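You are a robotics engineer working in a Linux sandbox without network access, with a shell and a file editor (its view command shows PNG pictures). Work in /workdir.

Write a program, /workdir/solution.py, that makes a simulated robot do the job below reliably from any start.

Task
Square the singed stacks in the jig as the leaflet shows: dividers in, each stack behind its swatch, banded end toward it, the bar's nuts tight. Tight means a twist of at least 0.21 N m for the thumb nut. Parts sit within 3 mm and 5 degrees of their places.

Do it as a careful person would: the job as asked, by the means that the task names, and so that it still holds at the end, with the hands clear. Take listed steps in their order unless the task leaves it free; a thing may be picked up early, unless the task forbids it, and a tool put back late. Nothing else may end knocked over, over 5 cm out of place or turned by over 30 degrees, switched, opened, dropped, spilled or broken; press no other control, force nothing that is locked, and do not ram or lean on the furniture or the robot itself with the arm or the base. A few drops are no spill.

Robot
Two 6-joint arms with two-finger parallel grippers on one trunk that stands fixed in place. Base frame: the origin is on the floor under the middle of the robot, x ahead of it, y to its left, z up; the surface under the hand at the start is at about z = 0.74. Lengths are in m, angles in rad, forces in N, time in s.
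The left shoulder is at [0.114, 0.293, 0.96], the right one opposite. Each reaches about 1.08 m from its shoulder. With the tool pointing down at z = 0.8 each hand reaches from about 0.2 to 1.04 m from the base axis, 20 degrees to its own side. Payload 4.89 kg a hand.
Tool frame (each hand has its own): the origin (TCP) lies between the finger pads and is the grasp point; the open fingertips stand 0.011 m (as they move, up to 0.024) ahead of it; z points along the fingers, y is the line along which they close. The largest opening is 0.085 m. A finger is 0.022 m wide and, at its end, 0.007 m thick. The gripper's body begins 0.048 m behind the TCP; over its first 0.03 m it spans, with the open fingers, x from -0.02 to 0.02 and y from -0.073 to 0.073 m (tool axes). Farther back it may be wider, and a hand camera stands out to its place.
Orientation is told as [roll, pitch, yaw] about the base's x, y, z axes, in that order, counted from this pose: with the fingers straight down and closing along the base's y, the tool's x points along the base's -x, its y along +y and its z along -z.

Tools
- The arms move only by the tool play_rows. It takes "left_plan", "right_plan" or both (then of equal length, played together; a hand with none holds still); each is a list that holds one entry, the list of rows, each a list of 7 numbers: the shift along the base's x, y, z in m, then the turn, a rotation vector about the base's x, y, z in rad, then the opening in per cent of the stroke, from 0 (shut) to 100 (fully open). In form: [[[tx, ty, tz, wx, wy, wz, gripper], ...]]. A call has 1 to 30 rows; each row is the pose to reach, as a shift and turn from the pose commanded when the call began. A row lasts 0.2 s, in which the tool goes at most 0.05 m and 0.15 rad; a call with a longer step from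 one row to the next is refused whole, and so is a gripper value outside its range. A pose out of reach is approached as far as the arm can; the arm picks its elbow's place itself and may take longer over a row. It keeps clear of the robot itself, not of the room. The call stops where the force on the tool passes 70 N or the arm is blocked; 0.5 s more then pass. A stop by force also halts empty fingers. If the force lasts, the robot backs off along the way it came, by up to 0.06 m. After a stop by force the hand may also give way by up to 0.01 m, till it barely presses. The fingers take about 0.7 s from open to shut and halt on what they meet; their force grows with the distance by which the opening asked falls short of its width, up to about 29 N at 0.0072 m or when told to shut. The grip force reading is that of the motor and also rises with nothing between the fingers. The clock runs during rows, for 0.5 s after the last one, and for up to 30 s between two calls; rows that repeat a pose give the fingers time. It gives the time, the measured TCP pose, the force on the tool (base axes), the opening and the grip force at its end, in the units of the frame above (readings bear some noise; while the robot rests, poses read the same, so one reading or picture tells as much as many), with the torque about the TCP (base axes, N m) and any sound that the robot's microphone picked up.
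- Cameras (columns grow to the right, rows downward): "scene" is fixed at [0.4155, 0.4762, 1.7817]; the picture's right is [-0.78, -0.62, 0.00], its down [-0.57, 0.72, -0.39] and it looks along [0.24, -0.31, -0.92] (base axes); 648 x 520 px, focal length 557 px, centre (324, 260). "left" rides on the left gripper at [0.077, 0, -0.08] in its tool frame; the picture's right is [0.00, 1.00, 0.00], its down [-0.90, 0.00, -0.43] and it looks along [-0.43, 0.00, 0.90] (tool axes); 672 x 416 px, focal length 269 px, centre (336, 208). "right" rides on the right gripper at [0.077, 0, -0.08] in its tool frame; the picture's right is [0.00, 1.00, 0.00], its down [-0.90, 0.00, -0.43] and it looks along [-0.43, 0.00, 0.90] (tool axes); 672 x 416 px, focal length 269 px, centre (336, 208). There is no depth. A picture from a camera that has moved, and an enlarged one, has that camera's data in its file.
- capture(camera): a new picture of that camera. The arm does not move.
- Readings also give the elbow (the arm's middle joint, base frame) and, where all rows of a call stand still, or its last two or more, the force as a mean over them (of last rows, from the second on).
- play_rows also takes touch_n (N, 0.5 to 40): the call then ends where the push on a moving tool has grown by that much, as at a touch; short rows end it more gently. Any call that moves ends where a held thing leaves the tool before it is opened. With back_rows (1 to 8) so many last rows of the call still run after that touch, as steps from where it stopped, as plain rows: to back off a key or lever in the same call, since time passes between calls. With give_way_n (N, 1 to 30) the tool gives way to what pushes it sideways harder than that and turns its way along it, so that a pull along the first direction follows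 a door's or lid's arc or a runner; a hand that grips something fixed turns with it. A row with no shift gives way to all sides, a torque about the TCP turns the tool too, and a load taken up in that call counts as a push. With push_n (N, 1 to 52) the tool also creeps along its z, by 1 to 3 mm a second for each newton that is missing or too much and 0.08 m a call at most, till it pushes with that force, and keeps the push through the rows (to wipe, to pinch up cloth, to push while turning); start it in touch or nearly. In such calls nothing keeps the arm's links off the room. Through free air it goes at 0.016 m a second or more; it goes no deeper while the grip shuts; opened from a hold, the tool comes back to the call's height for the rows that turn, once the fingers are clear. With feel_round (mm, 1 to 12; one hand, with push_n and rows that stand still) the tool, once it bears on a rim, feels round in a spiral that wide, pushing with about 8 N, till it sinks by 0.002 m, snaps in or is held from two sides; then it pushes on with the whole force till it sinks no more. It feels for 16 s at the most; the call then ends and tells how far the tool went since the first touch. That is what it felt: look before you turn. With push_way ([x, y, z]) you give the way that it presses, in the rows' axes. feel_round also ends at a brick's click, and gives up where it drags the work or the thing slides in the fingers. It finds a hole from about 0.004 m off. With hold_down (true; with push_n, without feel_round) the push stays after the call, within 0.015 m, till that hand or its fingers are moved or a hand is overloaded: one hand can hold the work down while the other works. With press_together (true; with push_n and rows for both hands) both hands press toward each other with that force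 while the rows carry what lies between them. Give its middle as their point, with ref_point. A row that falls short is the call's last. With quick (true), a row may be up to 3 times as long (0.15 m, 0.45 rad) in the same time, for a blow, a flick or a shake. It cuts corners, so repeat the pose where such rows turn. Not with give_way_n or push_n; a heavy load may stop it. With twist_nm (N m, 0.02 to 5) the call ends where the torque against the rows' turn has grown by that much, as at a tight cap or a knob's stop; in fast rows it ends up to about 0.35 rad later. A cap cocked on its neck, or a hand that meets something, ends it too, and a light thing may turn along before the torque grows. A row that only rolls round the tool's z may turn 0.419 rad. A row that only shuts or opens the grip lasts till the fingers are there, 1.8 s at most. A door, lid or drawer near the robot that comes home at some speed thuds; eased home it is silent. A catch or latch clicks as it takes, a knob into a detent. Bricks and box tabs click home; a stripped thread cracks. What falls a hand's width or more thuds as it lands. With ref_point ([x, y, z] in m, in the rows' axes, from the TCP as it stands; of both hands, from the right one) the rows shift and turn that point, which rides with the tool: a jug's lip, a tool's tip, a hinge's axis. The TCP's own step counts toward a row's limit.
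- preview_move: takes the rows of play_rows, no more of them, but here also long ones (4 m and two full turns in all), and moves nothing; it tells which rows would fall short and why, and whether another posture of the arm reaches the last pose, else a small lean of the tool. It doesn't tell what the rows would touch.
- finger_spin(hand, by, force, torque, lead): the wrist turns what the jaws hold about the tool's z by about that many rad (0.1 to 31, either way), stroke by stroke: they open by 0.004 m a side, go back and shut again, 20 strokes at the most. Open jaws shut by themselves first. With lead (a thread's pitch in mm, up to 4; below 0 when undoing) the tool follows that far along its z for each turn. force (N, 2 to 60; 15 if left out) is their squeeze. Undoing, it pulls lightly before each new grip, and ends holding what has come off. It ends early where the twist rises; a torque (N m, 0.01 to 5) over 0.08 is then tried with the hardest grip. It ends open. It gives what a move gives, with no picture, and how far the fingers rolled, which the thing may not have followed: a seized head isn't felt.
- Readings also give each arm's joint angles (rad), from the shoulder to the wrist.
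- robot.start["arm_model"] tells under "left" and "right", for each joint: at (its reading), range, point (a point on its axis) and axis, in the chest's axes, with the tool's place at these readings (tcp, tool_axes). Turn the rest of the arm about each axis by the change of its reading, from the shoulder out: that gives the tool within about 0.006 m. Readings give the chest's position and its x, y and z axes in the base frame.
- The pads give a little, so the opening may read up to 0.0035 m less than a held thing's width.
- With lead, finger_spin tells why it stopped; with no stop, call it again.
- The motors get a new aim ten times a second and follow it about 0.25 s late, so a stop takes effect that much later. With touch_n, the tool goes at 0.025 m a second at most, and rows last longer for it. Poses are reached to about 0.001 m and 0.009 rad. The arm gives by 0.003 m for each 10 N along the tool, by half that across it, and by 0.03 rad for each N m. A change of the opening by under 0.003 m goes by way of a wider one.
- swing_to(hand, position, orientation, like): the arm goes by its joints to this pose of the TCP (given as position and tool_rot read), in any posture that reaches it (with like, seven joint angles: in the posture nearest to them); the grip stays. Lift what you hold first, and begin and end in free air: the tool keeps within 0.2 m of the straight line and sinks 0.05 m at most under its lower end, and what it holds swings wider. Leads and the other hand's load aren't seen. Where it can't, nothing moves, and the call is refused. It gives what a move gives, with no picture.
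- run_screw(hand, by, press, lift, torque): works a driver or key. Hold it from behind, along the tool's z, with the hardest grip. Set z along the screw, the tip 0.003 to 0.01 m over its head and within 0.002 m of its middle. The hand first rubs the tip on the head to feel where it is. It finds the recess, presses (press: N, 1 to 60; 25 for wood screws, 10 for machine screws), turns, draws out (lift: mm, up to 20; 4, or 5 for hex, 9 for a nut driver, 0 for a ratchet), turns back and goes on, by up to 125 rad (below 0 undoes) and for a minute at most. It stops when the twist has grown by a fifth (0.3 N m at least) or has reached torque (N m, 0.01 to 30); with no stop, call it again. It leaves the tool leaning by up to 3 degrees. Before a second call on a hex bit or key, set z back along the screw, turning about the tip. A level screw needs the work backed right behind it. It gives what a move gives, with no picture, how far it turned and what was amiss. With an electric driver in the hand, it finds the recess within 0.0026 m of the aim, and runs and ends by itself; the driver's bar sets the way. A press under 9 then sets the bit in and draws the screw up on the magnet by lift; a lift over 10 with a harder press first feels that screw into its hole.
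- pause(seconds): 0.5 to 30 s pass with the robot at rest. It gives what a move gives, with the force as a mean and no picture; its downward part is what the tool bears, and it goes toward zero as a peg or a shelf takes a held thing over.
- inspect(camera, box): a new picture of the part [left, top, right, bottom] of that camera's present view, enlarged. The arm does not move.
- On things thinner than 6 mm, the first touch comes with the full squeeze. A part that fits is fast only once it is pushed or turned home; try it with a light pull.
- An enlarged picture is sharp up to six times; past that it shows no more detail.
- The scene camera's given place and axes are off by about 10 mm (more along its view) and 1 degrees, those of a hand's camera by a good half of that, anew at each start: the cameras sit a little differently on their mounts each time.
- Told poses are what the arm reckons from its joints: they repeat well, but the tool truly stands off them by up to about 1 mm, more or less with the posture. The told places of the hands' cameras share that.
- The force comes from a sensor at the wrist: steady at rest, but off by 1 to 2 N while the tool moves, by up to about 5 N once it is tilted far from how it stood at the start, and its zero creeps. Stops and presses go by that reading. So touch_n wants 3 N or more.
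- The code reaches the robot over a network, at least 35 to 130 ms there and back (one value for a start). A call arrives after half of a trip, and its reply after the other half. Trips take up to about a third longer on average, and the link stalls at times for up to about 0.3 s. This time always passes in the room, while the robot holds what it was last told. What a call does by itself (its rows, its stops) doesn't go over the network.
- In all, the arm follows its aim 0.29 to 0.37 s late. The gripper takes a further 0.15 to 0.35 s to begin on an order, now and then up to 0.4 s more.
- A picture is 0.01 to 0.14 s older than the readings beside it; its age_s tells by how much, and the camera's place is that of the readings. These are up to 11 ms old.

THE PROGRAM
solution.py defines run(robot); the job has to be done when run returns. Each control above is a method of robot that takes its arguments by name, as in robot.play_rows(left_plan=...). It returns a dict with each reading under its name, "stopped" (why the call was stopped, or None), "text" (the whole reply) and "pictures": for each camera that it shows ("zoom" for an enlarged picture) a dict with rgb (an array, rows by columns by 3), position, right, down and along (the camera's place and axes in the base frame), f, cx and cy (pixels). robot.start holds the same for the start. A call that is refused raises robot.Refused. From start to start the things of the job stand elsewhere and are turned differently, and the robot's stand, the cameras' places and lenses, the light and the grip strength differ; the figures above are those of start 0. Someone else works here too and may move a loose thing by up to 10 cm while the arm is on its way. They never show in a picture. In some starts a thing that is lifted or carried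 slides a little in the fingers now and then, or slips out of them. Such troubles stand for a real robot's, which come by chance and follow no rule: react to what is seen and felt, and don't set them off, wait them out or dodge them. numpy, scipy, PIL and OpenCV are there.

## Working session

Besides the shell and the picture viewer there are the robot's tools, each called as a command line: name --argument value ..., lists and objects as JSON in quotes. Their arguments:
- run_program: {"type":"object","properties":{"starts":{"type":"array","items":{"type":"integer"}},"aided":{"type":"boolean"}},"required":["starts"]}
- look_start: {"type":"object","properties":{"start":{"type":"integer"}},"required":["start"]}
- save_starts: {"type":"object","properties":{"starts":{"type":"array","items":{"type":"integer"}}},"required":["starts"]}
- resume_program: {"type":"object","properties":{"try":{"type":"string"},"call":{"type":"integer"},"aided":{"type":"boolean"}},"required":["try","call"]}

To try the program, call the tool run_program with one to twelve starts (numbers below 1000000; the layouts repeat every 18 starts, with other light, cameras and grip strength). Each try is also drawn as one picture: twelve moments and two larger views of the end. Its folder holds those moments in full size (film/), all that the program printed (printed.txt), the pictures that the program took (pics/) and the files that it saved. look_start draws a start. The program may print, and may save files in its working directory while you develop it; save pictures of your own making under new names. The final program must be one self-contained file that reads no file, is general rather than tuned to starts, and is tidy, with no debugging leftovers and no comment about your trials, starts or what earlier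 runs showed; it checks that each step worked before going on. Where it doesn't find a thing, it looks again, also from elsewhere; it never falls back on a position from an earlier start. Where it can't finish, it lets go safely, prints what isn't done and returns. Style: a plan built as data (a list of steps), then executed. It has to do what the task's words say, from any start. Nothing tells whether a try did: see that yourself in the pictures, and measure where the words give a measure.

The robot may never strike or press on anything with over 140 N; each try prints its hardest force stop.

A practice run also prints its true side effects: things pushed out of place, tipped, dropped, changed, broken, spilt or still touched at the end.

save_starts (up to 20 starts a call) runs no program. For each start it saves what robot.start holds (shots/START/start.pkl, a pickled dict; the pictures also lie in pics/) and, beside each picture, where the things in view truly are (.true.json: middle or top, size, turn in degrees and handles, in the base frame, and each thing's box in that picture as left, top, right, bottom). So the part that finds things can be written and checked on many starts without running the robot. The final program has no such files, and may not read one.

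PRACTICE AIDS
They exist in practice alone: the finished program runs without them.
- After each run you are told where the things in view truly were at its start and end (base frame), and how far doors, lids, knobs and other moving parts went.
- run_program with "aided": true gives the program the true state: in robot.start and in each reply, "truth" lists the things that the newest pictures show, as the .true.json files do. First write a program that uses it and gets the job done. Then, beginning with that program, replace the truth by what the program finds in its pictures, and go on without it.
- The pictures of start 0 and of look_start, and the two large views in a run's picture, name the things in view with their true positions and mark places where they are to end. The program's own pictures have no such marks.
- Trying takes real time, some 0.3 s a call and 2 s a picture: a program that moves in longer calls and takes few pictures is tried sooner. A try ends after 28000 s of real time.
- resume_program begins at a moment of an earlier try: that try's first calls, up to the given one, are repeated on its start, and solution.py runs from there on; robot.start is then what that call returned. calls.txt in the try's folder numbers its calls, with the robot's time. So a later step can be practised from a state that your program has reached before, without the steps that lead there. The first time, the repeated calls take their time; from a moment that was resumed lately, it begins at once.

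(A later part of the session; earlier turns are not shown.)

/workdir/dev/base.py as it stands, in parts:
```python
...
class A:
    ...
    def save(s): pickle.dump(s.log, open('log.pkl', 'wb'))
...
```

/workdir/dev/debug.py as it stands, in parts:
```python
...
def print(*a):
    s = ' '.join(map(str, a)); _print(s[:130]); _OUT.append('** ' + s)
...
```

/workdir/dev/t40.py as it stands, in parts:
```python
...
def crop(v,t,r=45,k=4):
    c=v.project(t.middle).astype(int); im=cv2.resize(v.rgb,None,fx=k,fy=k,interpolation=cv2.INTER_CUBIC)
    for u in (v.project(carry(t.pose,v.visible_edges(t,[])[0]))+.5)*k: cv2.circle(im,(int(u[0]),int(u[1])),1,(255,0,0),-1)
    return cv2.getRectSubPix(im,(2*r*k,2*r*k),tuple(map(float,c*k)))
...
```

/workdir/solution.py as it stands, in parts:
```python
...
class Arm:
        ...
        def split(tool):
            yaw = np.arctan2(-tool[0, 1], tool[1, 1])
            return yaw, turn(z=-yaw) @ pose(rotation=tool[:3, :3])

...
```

run_program --starts '[65,66,67,68,69,70]'

```text
start 65: the program ran to its end; ended at 1573 s after 490 calls; force stops 0; side effects: none; picture: runs/031_start65/film.png
truly, at the start (base frame, m): squaring jig middle [0.761, 0.156, 0.815], turned -135.0 degrees; black lining stack middle [0.471, -0.023, 0.802], turned -142.0 degrees; blue lining stack middle [0.913, 0.344, 0.802], turned -129.0 degrees; grey lining stack middle [0.568, 0.056, 0.802], turned 42.0 degrees; brown lining stack middle [1.003, 0.457, 0.802], turned -129.0 degrees; divider middle [1.048, 0.513, 0.784], turned -129.0 degrees; divider middle [0.955, 0.398, 0.784], turned -129.0 degrees; divider middle [0.517, 0.01, 0.784], turned -138.0 degrees; clamp bar middle [0.384, -0.069, 0.756], turned -48.0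 degrees; thumb nut middle [0.892, 0.546, 0.757], turned 141.0 degrees; thumb nut middle [0.805, 0.454, 0.757], turned -32.0 degrees; divider board middle [0.467, 0.006, 0.75], turned -138.0 degrees; squaring leaflet middle [0.884, -0.109, 0.873], turned -132.0 degrees
truly, at the end (base frame, m): squaring jig middle [0.761, 0.156, 0.815], turned -135.0 degrees; black lining stack middle [0.816, 0.211, 0.807], turned -135.0 degrees; blue lining stack middle [0.78, 0.174, 0.807], turned -135.0 degrees; grey lining stack middle [0.742, 0.136, 0.807], turned -135.0 degrees; brown lining stack middle [0.705, 0.099, 0.807], turned -135.0 degrees; divider middle [0.797, 0.193, 0.789], turned -135.0 degrees; divider middle [0.76, 0.156, 0.789], turned -135.0 degrees; divider middle [0.724, 0.119, 0.789], turned -135.0 degrees; clamp bar middle [0.758, 0.16, 0.868], turned -135.0 degrees; thumb nut middle [0.845, 0.246, 0.883], turned 99.0 degrees; thumb nut middle [0.671, 0.071, 0.883], turned 4.0 degrees; squaring leaflet middle [0.884, -0.109, 0.873], turned -132.0 degrees; divider board middle [0.467, 0.006, 0.75], turned -138.0 degrees; sandal leaflet middle [0.471, -0.698, 0.983], turned -135.0 degrees
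grey stack behind its swatch: the grey stack has slid too far in the fingers
thumb nuts tight: the arm was stopped on its way: stopped in row 18 (left hand): the held thing left the tool; the commanded pose is now the measured one
thumb nuts tight: the arm was stopped on its way: stopped in row 26 (left hand): the held thing left the tool; the commanded pose is now the measured one
thumb nuts tight: the fingers met something on their way to the brass nut
thumb nuts tight: the fingers met something on their way to the brass nut
All steps are done.

start 66: the program ran to its end; ended at 978 s after 251 calls; force stops 0; side effects: none; picture: runs/031_start66/film.png
truly, at the start (base frame, m): squaring jig middle [0.761, 0.226, 0.815], turned -135.0 degrees; black lining stack middle [0.449, 0.032, 0.802], turned -138.0 degrees; blue lining stack middle [0.862, 0.394, 0.802], turned -133.0 degrees; grey lining stack middle [0.556, 0.129, 0.802], turned 42.0 degrees; brown lining stack middle [0.96, 0.499, 0.802], turned -133.0 degrees; divider middle [1.009, 0.551, 0.784], turned -133.0 degrees; divider middle [0.908, 0.444, 0.784], turned -133.0 degrees; divider middle [0.505, 0.083, 0.784], turned -138.0 degrees; clamp bar middle [0.373, 0.003, 0.756], turned -48.0 degrees; thumb nut middle [0.869, 0.582, 0.757], turned 113.0 degrees; thumb nut middle [0.758, 0.491, 0.757], turned 137.0 degrees; divider board middle [0.456, 0.078, 0.75], turned -138.0 degrees
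truly, at the end (base frame, m): squaring jig middle [0.761, 0.227, 0.815], turned -135.0 degrees; black lining stack middle [0.816, 0.282, 0.807], turned -135.0 degrees; blue lining stack middle [0.78, 0.246, 0.807], turned -135.0 degrees; grey lining stack middle [0.742, 0.208, 0.807], turned -135.0 degrees; brown lining stack middle [0.705, 0.17, 0.807], turned -135.0 degrees; divider middle [0.798, 0.264, 0.789], turned -135.0 degrees; divider middle [0.761, 0.226, 0.789], turned -135.0 degrees; divider middle [0.723, 0.189, 0.789], turned -135.0 degrees; clamp bar middle [0.758, 0.23, 0.868], turned -135.0 degrees; thumb nut middle [0.845, 0.316, 0.883], turned 105.0 degrees; thumb nut middle [0.671, 0.142, 0.883], turned 98.0 degrees; sandal leaflet middle [0.471, -0.627, 0.983], turned -135.0 degrees; squaring leaflet middle [0.945, 0.031, 0.873], turned -142.0 degrees; divider board middle [0.456, 0.078, 0.75], turned -138.0 degrees
All steps are done.

start 67: the program ran to its end; ended at 1141 s after 311 calls; force stops 0; side effects: none; picture: runs/031_start67/film.png
truly, at the start (base frame, m): squaring jig middle [0.761, 0.156, 0.815], turned -135.0 degrees; black lining stack middle [0.467, -0.048, 0.802], turned -141.0 degrees; blue lining stack middle [0.882, 0.322, 0.802], turned -130.0 degrees; grey lining stack middle [0.579, 0.044, 0.802], turned 39.0 degrees; brown lining stack middle [0.975, 0.433, 0.802], turned -130.0 degrees; divider middle [1.021, 0.488, 0.784], turned -130.0 degrees; divider middle [0.926, 0.375, 0.784], turned -130.0 degrees; divider middle [0.526, 0.001, 0.784], turned -141.0 degrees; clamp bar middle [0.425, -0.128, 0.756], turned -33.0 degrees; thumb nut middle [0.866, 0.524, 0.757], turned 140.0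 degrees; thumb nut middle [0.766, 0.43, 0.758], turned -36.0 degrees; divider board middle [0.476, -0.002, 0.75], turned -141.0 degrees; squaring leaflet middle [0.851, -0.076, 0.873], turned -137.0 degrees
truly, at the end (base frame, m): squaring jig middle [0.761, 0.156, 0.815], turned -135.0 degrees; black lining stack middle [0.816, 0.212, 0.807], turned -135.0 degrees; blue lining stack middle [0.779, 0.175, 0.807], turned -135.0 degrees; grey lining stack middle [0.742, 0.137, 0.807], turned -135.0 degrees; brown lining stack middle [0.705, 0.1, 0.807], turned -135.0 degrees; divider middle [0.798, 0.193, 0.789], turned -135.0 degrees; divider middle [0.761, 0.155, 0.789], turned -135.0 degrees; divider middle [0.724, 0.119, 0.789], turned -135.0 degrees; clamp bar middle [0.758, 0.158, 0.868], turned 45.0 degrees; thumb nut middle [0.845, 0.246, 0.883], turned 97.0 degrees; thumb nut middle [0.671, 0.072, 0.883], turned -74.0 degrees; squaring leaflet middle [0.851, -0.076, 0.873], turned -137.0 degrees; divider board middle [0.476, -0.002, 0.75], turned -141.0 degrees; sandal leaflet middle [0.471, -0.698, 0.983], turned -135.0 degrees
brown stack behind its swatch: the brown stack has slipped from the fingers
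grey stack behind its swatch: the arm was stopped on its way: stopped in row 13 (left hand): the held thing left the tool; the commanded pose is now the measured one
All steps are done.

start 68: the program ran to its end; ended at 930 s after 246 calls; force stops 0; side effects: none; picture: runs/031_start68/film.png
truly, at the start (base frame, m): squaring jig middle [0.761, 0.226, 0.815], turned -135.0 degrees; black lining stack middle [0.458, 0.012, 0.802], turned -131.0 degrees; blue lining stack middle [0.885, 0.45, 0.802], turned -145.0 degrees; grey lining stack middle [0.552, 0.121, 0.802], turned 49.0 degrees; brown lining stack middle [1.003, 0.533, 0.802], turned -145.0 degrees; divider middle [1.062, 0.574, 0.784], turned -145.0 degrees; divider middle [0.94, 0.489, 0.784], turned -145.0 degrees; divider middle [0.507, 0.07, 0.784], turned -131.0 degrees; clamp bar middle [0.41, -0.007, 0.756], turned -40.0 degrees; thumb nut middle [0.921, 0.649, 0.757], turned 125.0 degrees; thumb nut middle [0.803, 0.567, 0.757], turned 125.0 degrees; divider board middle [0.459, 0.059, 0.75], turned -131.0 degrees; squaring leaflet middle [0.885, -0.015, 0.873], turned -147.0 degrees
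truly, at the end (base frame, m): squaring jig middle [0.761, 0.226, 0.815], turned -135.0 degrees; black lining stack middle [0.816, 0.282, 0.807], turned -135.0 degrees; blue lining stack middle [0.78, 0.245, 0.807], turned -135.0 degrees; grey lining stack middle [0.743, 0.208, 0.807], turned -135.0 degrees; brown lining stack middle [0.705, 0.171, 0.807], turned -135.0 degrees; divider middle [0.798, 0.263, 0.789], turned -135.0 degrees; divider middle [0.724, 0.189, 0.789], turned -135.0 degrees; divider middle [0.761, 0.226, 0.789], turned -135.0 degrees; clamp bar middle [0.758, 0.229, 0.868], turned 45.0 degrees; thumb nut middle [0.845, 0.316, 0.883], turned 113.0 degrees; thumb nut middle [0.671, 0.142, 0.883], turned 83.0 degrees; sandal leaflet middle [0.471, -0.627, 0.983], turned -135.0 degrees; squaring leaflet middle [0.885, -0.015, 0.873], turned -147.0 degrees; divider board middle [0.459, 0.059, 0.75], turned -131.0 degrees
All steps are done.

start 69: the program ran to its end; ended at 1041 s after 290 calls; force stops 0; side effects: none; picture: runs/031_start69/film.png
truly, at the start (base frame, m): squaring jig middle [0.761, 0.226, 0.815], turned -135.0 degrees; black lining stack middle [0.465, 0.016, 0.802], turned -140.0 degrees; blue lining stack middle [0.907, 0.42, 0.802], turned -130.0 degrees; grey lining stack middle [0.574, 0.109, 0.802], turned 40.0 degrees; brown lining stack middle [0.999, 0.531, 0.802], turned -130.0 degrees; divider middle [1.045, 0.587, 0.784], turned -130.0 degrees; divider middle [0.95, 0.473, 0.784], turned -130.0 degrees; divider middle [0.523, 0.065, 0.784], turned -140.0 degrees; clamp bar middle [0.388, -0.01, 0.756], turned -50.0 degrees; thumb nut middle [0.889, 0.622, 0.757], turned 140.0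 degrees; thumb nut middle [0.797, 0.511, 0.757], turned 140.0 degrees; divider board middle [0.473, 0.062, 0.75], turned -140.0 degrees; squaring leaflet middle [0.876, 0.002, 0.873], turned -142.0 degrees
truly, at the end (base frame, m): squaring jig middle [0.761, 0.226, 0.815], turned -135.0 degrees; black lining stack middle [0.816, 0.282, 0.807], turned -135.0 degrees; blue lining stack middle [0.779, 0.245, 0.807], turned -135.0 degrees; grey lining stack middle [0.742, 0.209, 0.807], turned -135.0 degrees; brown lining stack middle [0.705, 0.171, 0.807], turned -135.0 degrees; divider middle [0.797, 0.264, 0.789], turned -135.0 degrees; divider middle [0.761, 0.225, 0.789], turned -135.0 degrees; divider middle [0.724, 0.189, 0.789], turned -135.0 degrees; clamp bar middle [0.758, 0.23, 0.868], turned -135.0 degrees; thumb nut middle [0.845, 0.316, 0.883], turned 129.0 degrees; thumb nut middle [0.671, 0.142, 0.883], turned 104.0 degrees; squaring leaflet middle [0.876, 0.002, 0.873], turned -142.0 degrees; sandal leaflet middle [0.471, -0.627, 0.983], turned -135.0 degrees; divider board middle [0.473, 0.062, 0.75], turned -140.0 degrees
blue stack behind its swatch: the blue stack has slipped from the fingers
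All steps are done.

start 70: the program ran to its end; ended at 902 s after 237 calls; force stops 0; side effects: none; picture: runs/031_start70/film.png
truly, at the start (base frame, m): squaring jig middle [0.796, 0.12, 0.815], turned -135.0 degrees; black lining stack middle [0.505, -0.072, 0.802], turned -129.0 degrees; blue lining stack middle [0.9, 0.285, 0.802], turned -137.0 degrees; grey lining stack middle [0.595, 0.04, 0.802], turned 51.0 degrees; brown lining stack middle [1.006, 0.383, 0.802], turned -137.0 degrees; divider middle [1.058, 0.432, 0.784], turned -137.0 degrees; divider middle [0.95, 0.331, 0.784], turned -137.0 degrees; divider middle [0.552, -0.013, 0.784], turned -129.0 degrees; clamp bar middle [0.434, -0.113, 0.756], turned -39.0 degrees; thumb nut middle [0.912, 0.469, 0.758], turned -138.0 degrees; thumb nut middle [0.806, 0.368, 0.757], turned -159.0 degrees; divider board middle [0.504, -0.025, 0.75], turned -129.0 degrees
truly, at the end (base frame, m): squaring jig middle [0.796, 0.12, 0.815], turned -135.0 degrees; black lining stack middle [0.852, 0.176, 0.807], turned -135.0 degrees; blue lining stack middle [0.815, 0.138, 0.807], turned -135.0 degrees; grey lining stack middle [0.778, 0.102, 0.807], turned -135.0 degrees; brown lining stack middle [0.739, 0.064, 0.807], turned -135.0 degrees; divider middle [0.833, 0.158, 0.789], turned -135.0 degrees; divider middle [0.796, 0.12, 0.789], turned -135.0 degrees; divider middle [0.759, 0.083, 0.789], turned -135.0 degrees; clamp bar middle [0.792, 0.123, 0.868], turned 45.0 degrees; thumb nut middle [0.88, 0.21, 0.883], turned -177.0 degrees; thumb nut middle [0.706, 0.036, 0.883], turned -169.0 degrees; divider board middle [0.504, -0.025, 0.75], turned -129.0 degrees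; squaring leaflet middle [0.998, -0.057, 0.873], turned -137.0 degrees; sandal leaflet middle [0.507, -0.733, 0.983], turned -135.0 degrees
All steps are done.
```

View /workdir/runs/031_start65/film.png

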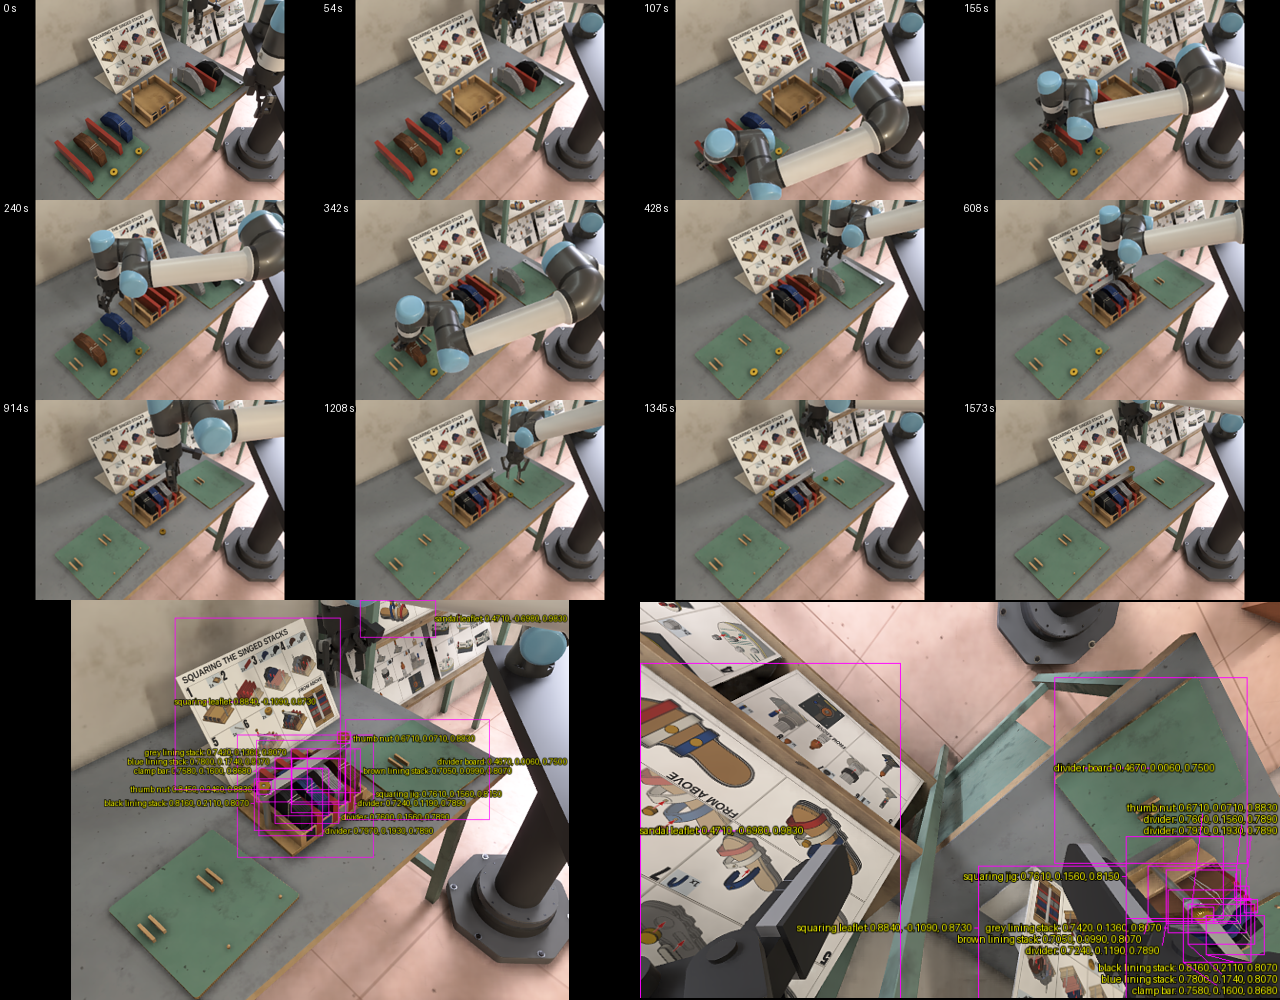

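```bash
cd /workdir && ls runs/031_start65 && for r in runs/030_start* runs/031_start*; do echo "== $r"; cat $r/printed.txt | cut -c1-200; grep -n "finger_spin" $r/calls.txt | cut -c1-330; done
```

```text
calls.txt
film
film.png
pics
printed.txt
solution.py
== runs/030_start59
All steps are done.
211:211 619.3 s finger_spin
212:212 682.9 s finger_spin
213:213 720.5 s finger_spin
233:233 827.6 s finger_spin
234:234 893.0 s finger_spin
235:235 930.3 s finger_spin
== runs/030_start60
All steps are done.
202:202 601.2 s finger_spin
203:203 667.8 s finger_spin
204:204 704.3 s finger_spin
224:224 812.1 s finger_spin
225:225 879.1 s finger_spin
226:226 917.2 s finger_spin
== runs/030_start61
clamp bar onto the studs: the steel bar has slipped from the fingers
All steps are done.
244:244 717.2 s finger_spin
245:245 781.7 s finger_spin
246:246 819.4 s finger_spin
266:266 923.0 s finger_spin
267:267 986.9 s finger_spin
268:268 1023.6 s finger_spin
== runs/030_start62
grey stack behind its swatch: the grey stack has slid too far in the fingers
clamp bar onto the studs: the arm was stopped on its way: stopped in row 11 (left hand): the held thing left the tool; the commanded pose is now the measured one
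thumb nuts tight: the fingers did not close on the brass nut as they should
thumb nuts tight: the fingers met something on their way to the brass nut
All steps are done.
375:375 1088.2 s finger_spin
376:376 1151.1 s finger_spin
377:377 1185.2 s finger_spin
438:438 1408.0 s finger_spin
439:439 1470.9 s finger_spin
440:440 1513.9 s finger_spin
== runs/030_start63
thumb nuts tight: the fingers did not close on the brass nut as they should
All steps are done.
204:204 572.4 s finger_spin
205:205 635.9 s finger_spin
206:206 673.5 s finger_spin
272:272 906.4 s finger_spin
273:273 968.5 s finger_spin
274:274 1027.7 s finger_spin
== runs/030_start64
All steps are done.
221:221 623.9 s finger_spin
222:222 688.0 s finger_spin
223:223 724.7 s finger_spin
243:243 832.6 s finger_spin
244:244 897.6 s finger_spin
245:245 934.9 s finger_spin
== runs/031_start65
grey stack behind its swatch: the grey stack has slid too far in the fingers
thumb nuts tight: the arm was stopped on its way: stopped in row 18 (left hand): the held thing left the tool; the commanded pose is now the measured one
thumb nuts tight: the arm was stopped on its way: stopped in row 26 (left hand): the held thing left the tool; the commanded pose is now the measured one
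thumb nuts tight: the fingers met something on their way to the brass nut
thumb nuts tight: the fingers met something on their way to the brass nut
All steps are done.
263:263 717.6 s finger_spin
264:264 780.9 s finger_spin
265:265 817.6 s finger_spin
477:477 1457.8 s finger_spin
478:478 1521.8 s finger_spin
479:479 1558.0 s finger_spin
== runs/031_start66
All steps are done.
210:210 603.8 s finger_spin
211:211 666.9 s finger_spin
212:212 703.9 s finger_spin
238:238 827.8 s finger_spin
239:239 893.1 s finger_spin
240:240 962.0 s finger_spin
== runs/031_start67
brown stack behind its swatch: the brown stack has slipped from the fingers
grey stack behind its swatch: the arm was stopped on its way: stopped in row 13 (left hand): the held thing left the tool; the commanded pose is now the measured one
All steps are done.
275:275 811.2 s finger_spin
276:276 875.4 s finger_spin
277:277 913.4 s finger_spin
298:298 1021.3 s finger_spin
299:299 1086.7 s finger_spin
300:300 1124.3 s finger_spin
== runs/031_start68
All steps are done.
211:211 608.3 s finger_spin
212:212 671.8 s finger_spin
213:213 708.2 s finger_spin
233:233 814.0 s finger_spin
234:234 877.5 s finger_spin
235:235 913.4 s finger_spin
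== runs/031_start69
blue stack behind its swatch: the blue stack has slipped from the fingers
All steps are done.
255:255 711.7 s finger_spin
256:256 778.1 s finger_spin
257:257 815.0 s finger_spin
277:277 922.3 s finger_spin
278:278 986.6 s finger_spin
279:279 1024.5 s finger_spin
== runs/031_start70
All steps are done.
203:203 581.5 s finger_spin
204:204 645.4 s finger_spin
205:205 682.5 s finger_spin
224:224 786.2 s finger_spin
225:225 850.2 s finger_spin
226:226 885.8 s finger_spin
```

```bash
cd /workdir && grep -n "finger_spin" -B22 -A32 solution.py | sed -n 1,110p; ls runs/031_start66/film; python3 - <<'E'
from PIL import Image
import glob
ims=[]
for s in range(65,71):
    f=sorted(glob.glob(f'runs/031_start{s}/film/*'))
    print(s,[x.split('/')[-1] for x in f][-4:])
E
```

```text
1996-        """Lowers the load into its seat, or a nut onto the start of its thread."""
1997-        shape, mouth = self.held.shape, MOUTHS[self.held.shape]
1998-        for offset in AIMS[shape]:
1999-            self.line_up(goal @ shift(*np.multiply(offset, MM)), mouth + (5 if shape is NUT else 8) * MM, in_jig=True)
2000-            home = mouth - 3 * MM if shape is NUT else 5 * MM
2001-            if shape is NUT:
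2002-                if self.in_hand[2, 2] > -np.cos(4 * DEG) or np.hypot(*carry(self.in_hand, NUT.middle)[:2]) > 3 * MM:
2003-                    raise Setback(f"the {self.held} sits askew in the fingers")
2004-                self.arm.feel(-UP, [(mouth + 2 * MM, 0.7 * MM)], touch=4)
2005-                if self.holds() and self.height_over(goal) > home:
2006-                    self.arm.play([[0] * 6] * 2, push_n=8, feel_round=3)
2007-            else:
2008-                self.arm.feel(-UP, [(16 * MM, 2 * MM), (mouth - 11 * MM, 5 * MM), (6 * MM, 1 * MM)], touch=7)
2009-            self.check_grip()
2010-            if self.height_over(goal) < home:
2011-                return
2012-        raise Setback(f"the {self.held} does not go into its place")
2013-
2014-    def tighten(self):
2015-        """Runs the held nut down its stud until the twist has risen to the torque asked for."""
2016-        nut, self.held = self.held, None
2017-        for _ in range(6):
2018:            stopped = self.arm.call("finger_spin", hand="left", by=31, lead=THREAD_PITCH_MM, torque=TIGHT_NM)
2019-            nut.pose = self.arm.pose @ self.in_hand
2020-            if stopped and "torque" in stopped:
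2021-                return
2022-        raise Setback(f"the {nut} does not come tight")
2023-
2024-    # ---- the steps of the plan
2025-
2026-    def carry_out(self, move, on_stud):
2027-        thing, seat = move.thing, inverse(self.jig.pose) @ move.goal
2028-        if not self.grasp(move):
2029-            return
2030-        if not move.final:
2031-            thing.put_backs = 0
2032-        if not on_stud:
2033-            self.lift()
2034-            (self.insert if move.final else self.set_down)(move.goal)
2035-        if move.final:
2036-            if thing.shape is NUT:
2037-                self.tighten()
2038-            self.let_go()
2039-            yaw = np.arctan2(-self.arm.pose[0, 1], self.arm.pose[1, 1])
2040-            self.check_seat(thing, seat, [self.look(), self.look_at(thing.middle, yaw, height=1.02)])
2041-        elif fit_resting(thing, self.look_closely(thing), self.things, self.table) < SURE:
2042-            raise Setback(f"the {thing} did not stay where it was put")
2043-
2044-    def studs_under(self, thing):
2045-        """The seats on whose stud a nut sits already."""
2046-        offsets = [(seat, (inverse(self.jig.pose @ seat) @ thing.pose)[:3, 3]) for seat in self.seats(thing)]
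2047-        return [seat for seat, (x, y, z) in offsets
2048-                if thing.shape is NUT and np.hypot(x, y) < 4 * MM and -4 * MM < z < MOUTHS[NUT] - 3 * MM]
2049-
2050-    def fit_parts(self, shape, colour):
00_0s.png
01_36s.png
02_96s.png
03_127s.png
04_167s.png
05_209s.png
06_263s.png
07_331s.png
08_420s.png
09_524s.png
10_743s.png
11_978s.png
65 ['08_914s.png', '09_1208s.png', '10_1345s.png', '11_1573s.png']
66 ['08_420s.png', '09_524s.png', '10_743s.png', '11_978s.png']
67 ['08_459s.png', '09_647s.png', '10_875s.png', '11_1141s.png']
68 ['08_429s.png', '09_538s.png', '10_746s.png', '11_930s.png']
69 ['08_462s.png', '09_583s.png', '10_820s.png', '11_1041s.png']
70 ['08_412s.png', '09_491s.png', '10_721s.png', '11_902s.png']
```

```bash
cd /workdir && grep -n "^TIGHT_NM" solution.py; python3 - <<'E'
from PIL import Image, ImageDraw
import glob
sheet=None
for i,s in enumerate(range(65,71)):
    f=sorted(glob.glob(f'runs/031_start{s}/film/11_*'))[0]
    im=Image.open(f).convert('RGB'); w,h=im.size
    im=im.crop((int(w*.15),int(h*.0),int(w*.85),int(h*.75))).resize((600,516),Image.LANCZOS)
    ImageDraw.Draw(im).text((5,5),str(s),fill=(255,255,0))
    if sheet is None: sheet=Image.new('RGB',(1800,1032))
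    sheet.paste(im,((i%3)*600,(i//3)*516))
sheet.save('dev/ends_031.png')
E
cmp solution.py runs/031_start70/solution.py && echo "same file as tried"
```

```text
same file as tried
```

View /workdir/dev/ends_031.png

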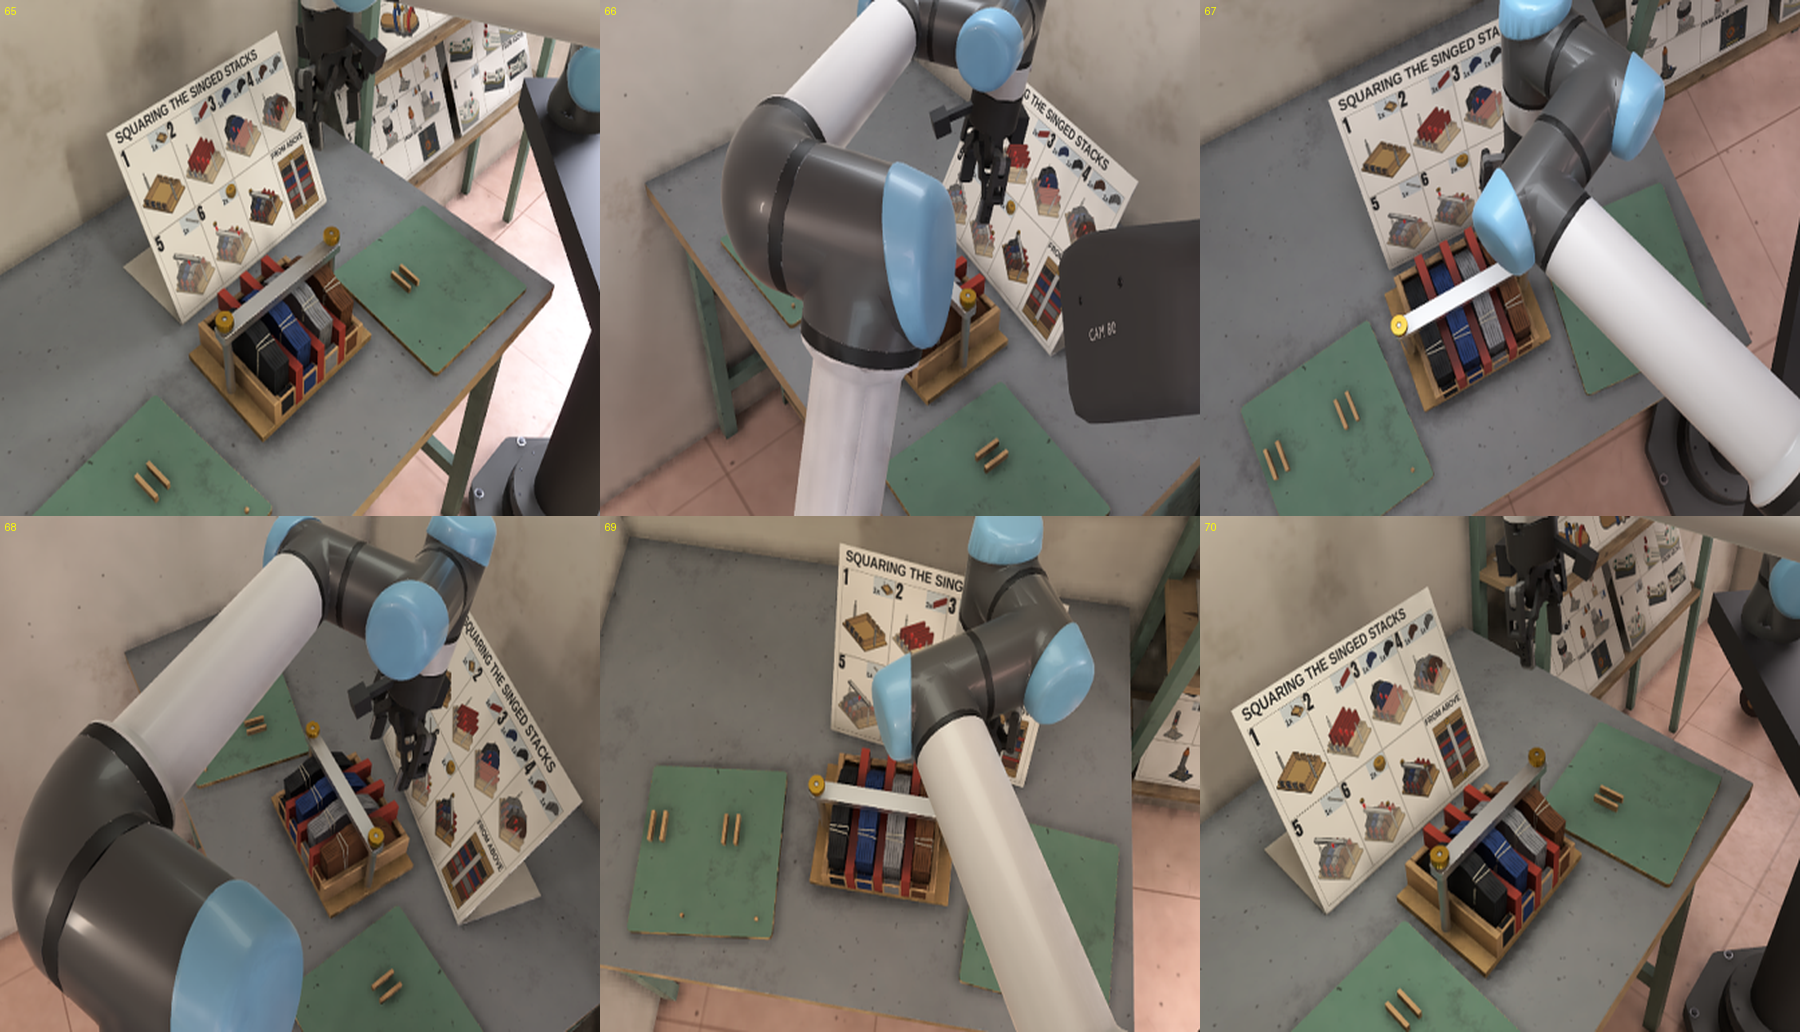

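```bash
cd /workdir && grep -n "TIGHT_NM" solution.py; grep -nE "open\(|imwrite|\.save\(|pickle|truth" solution.py; python3 -m py_compile solution.py && echo compiles
```

```text
1511:THREAD_PITCH_MM, TIGHT_NM = 1.25, 0.3
2018:            stopped = self.arm.call("finger_spin", hand="left", by=31, lead=THREAD_PITCH_MM, torque=TIGHT_NM)
compiles
```

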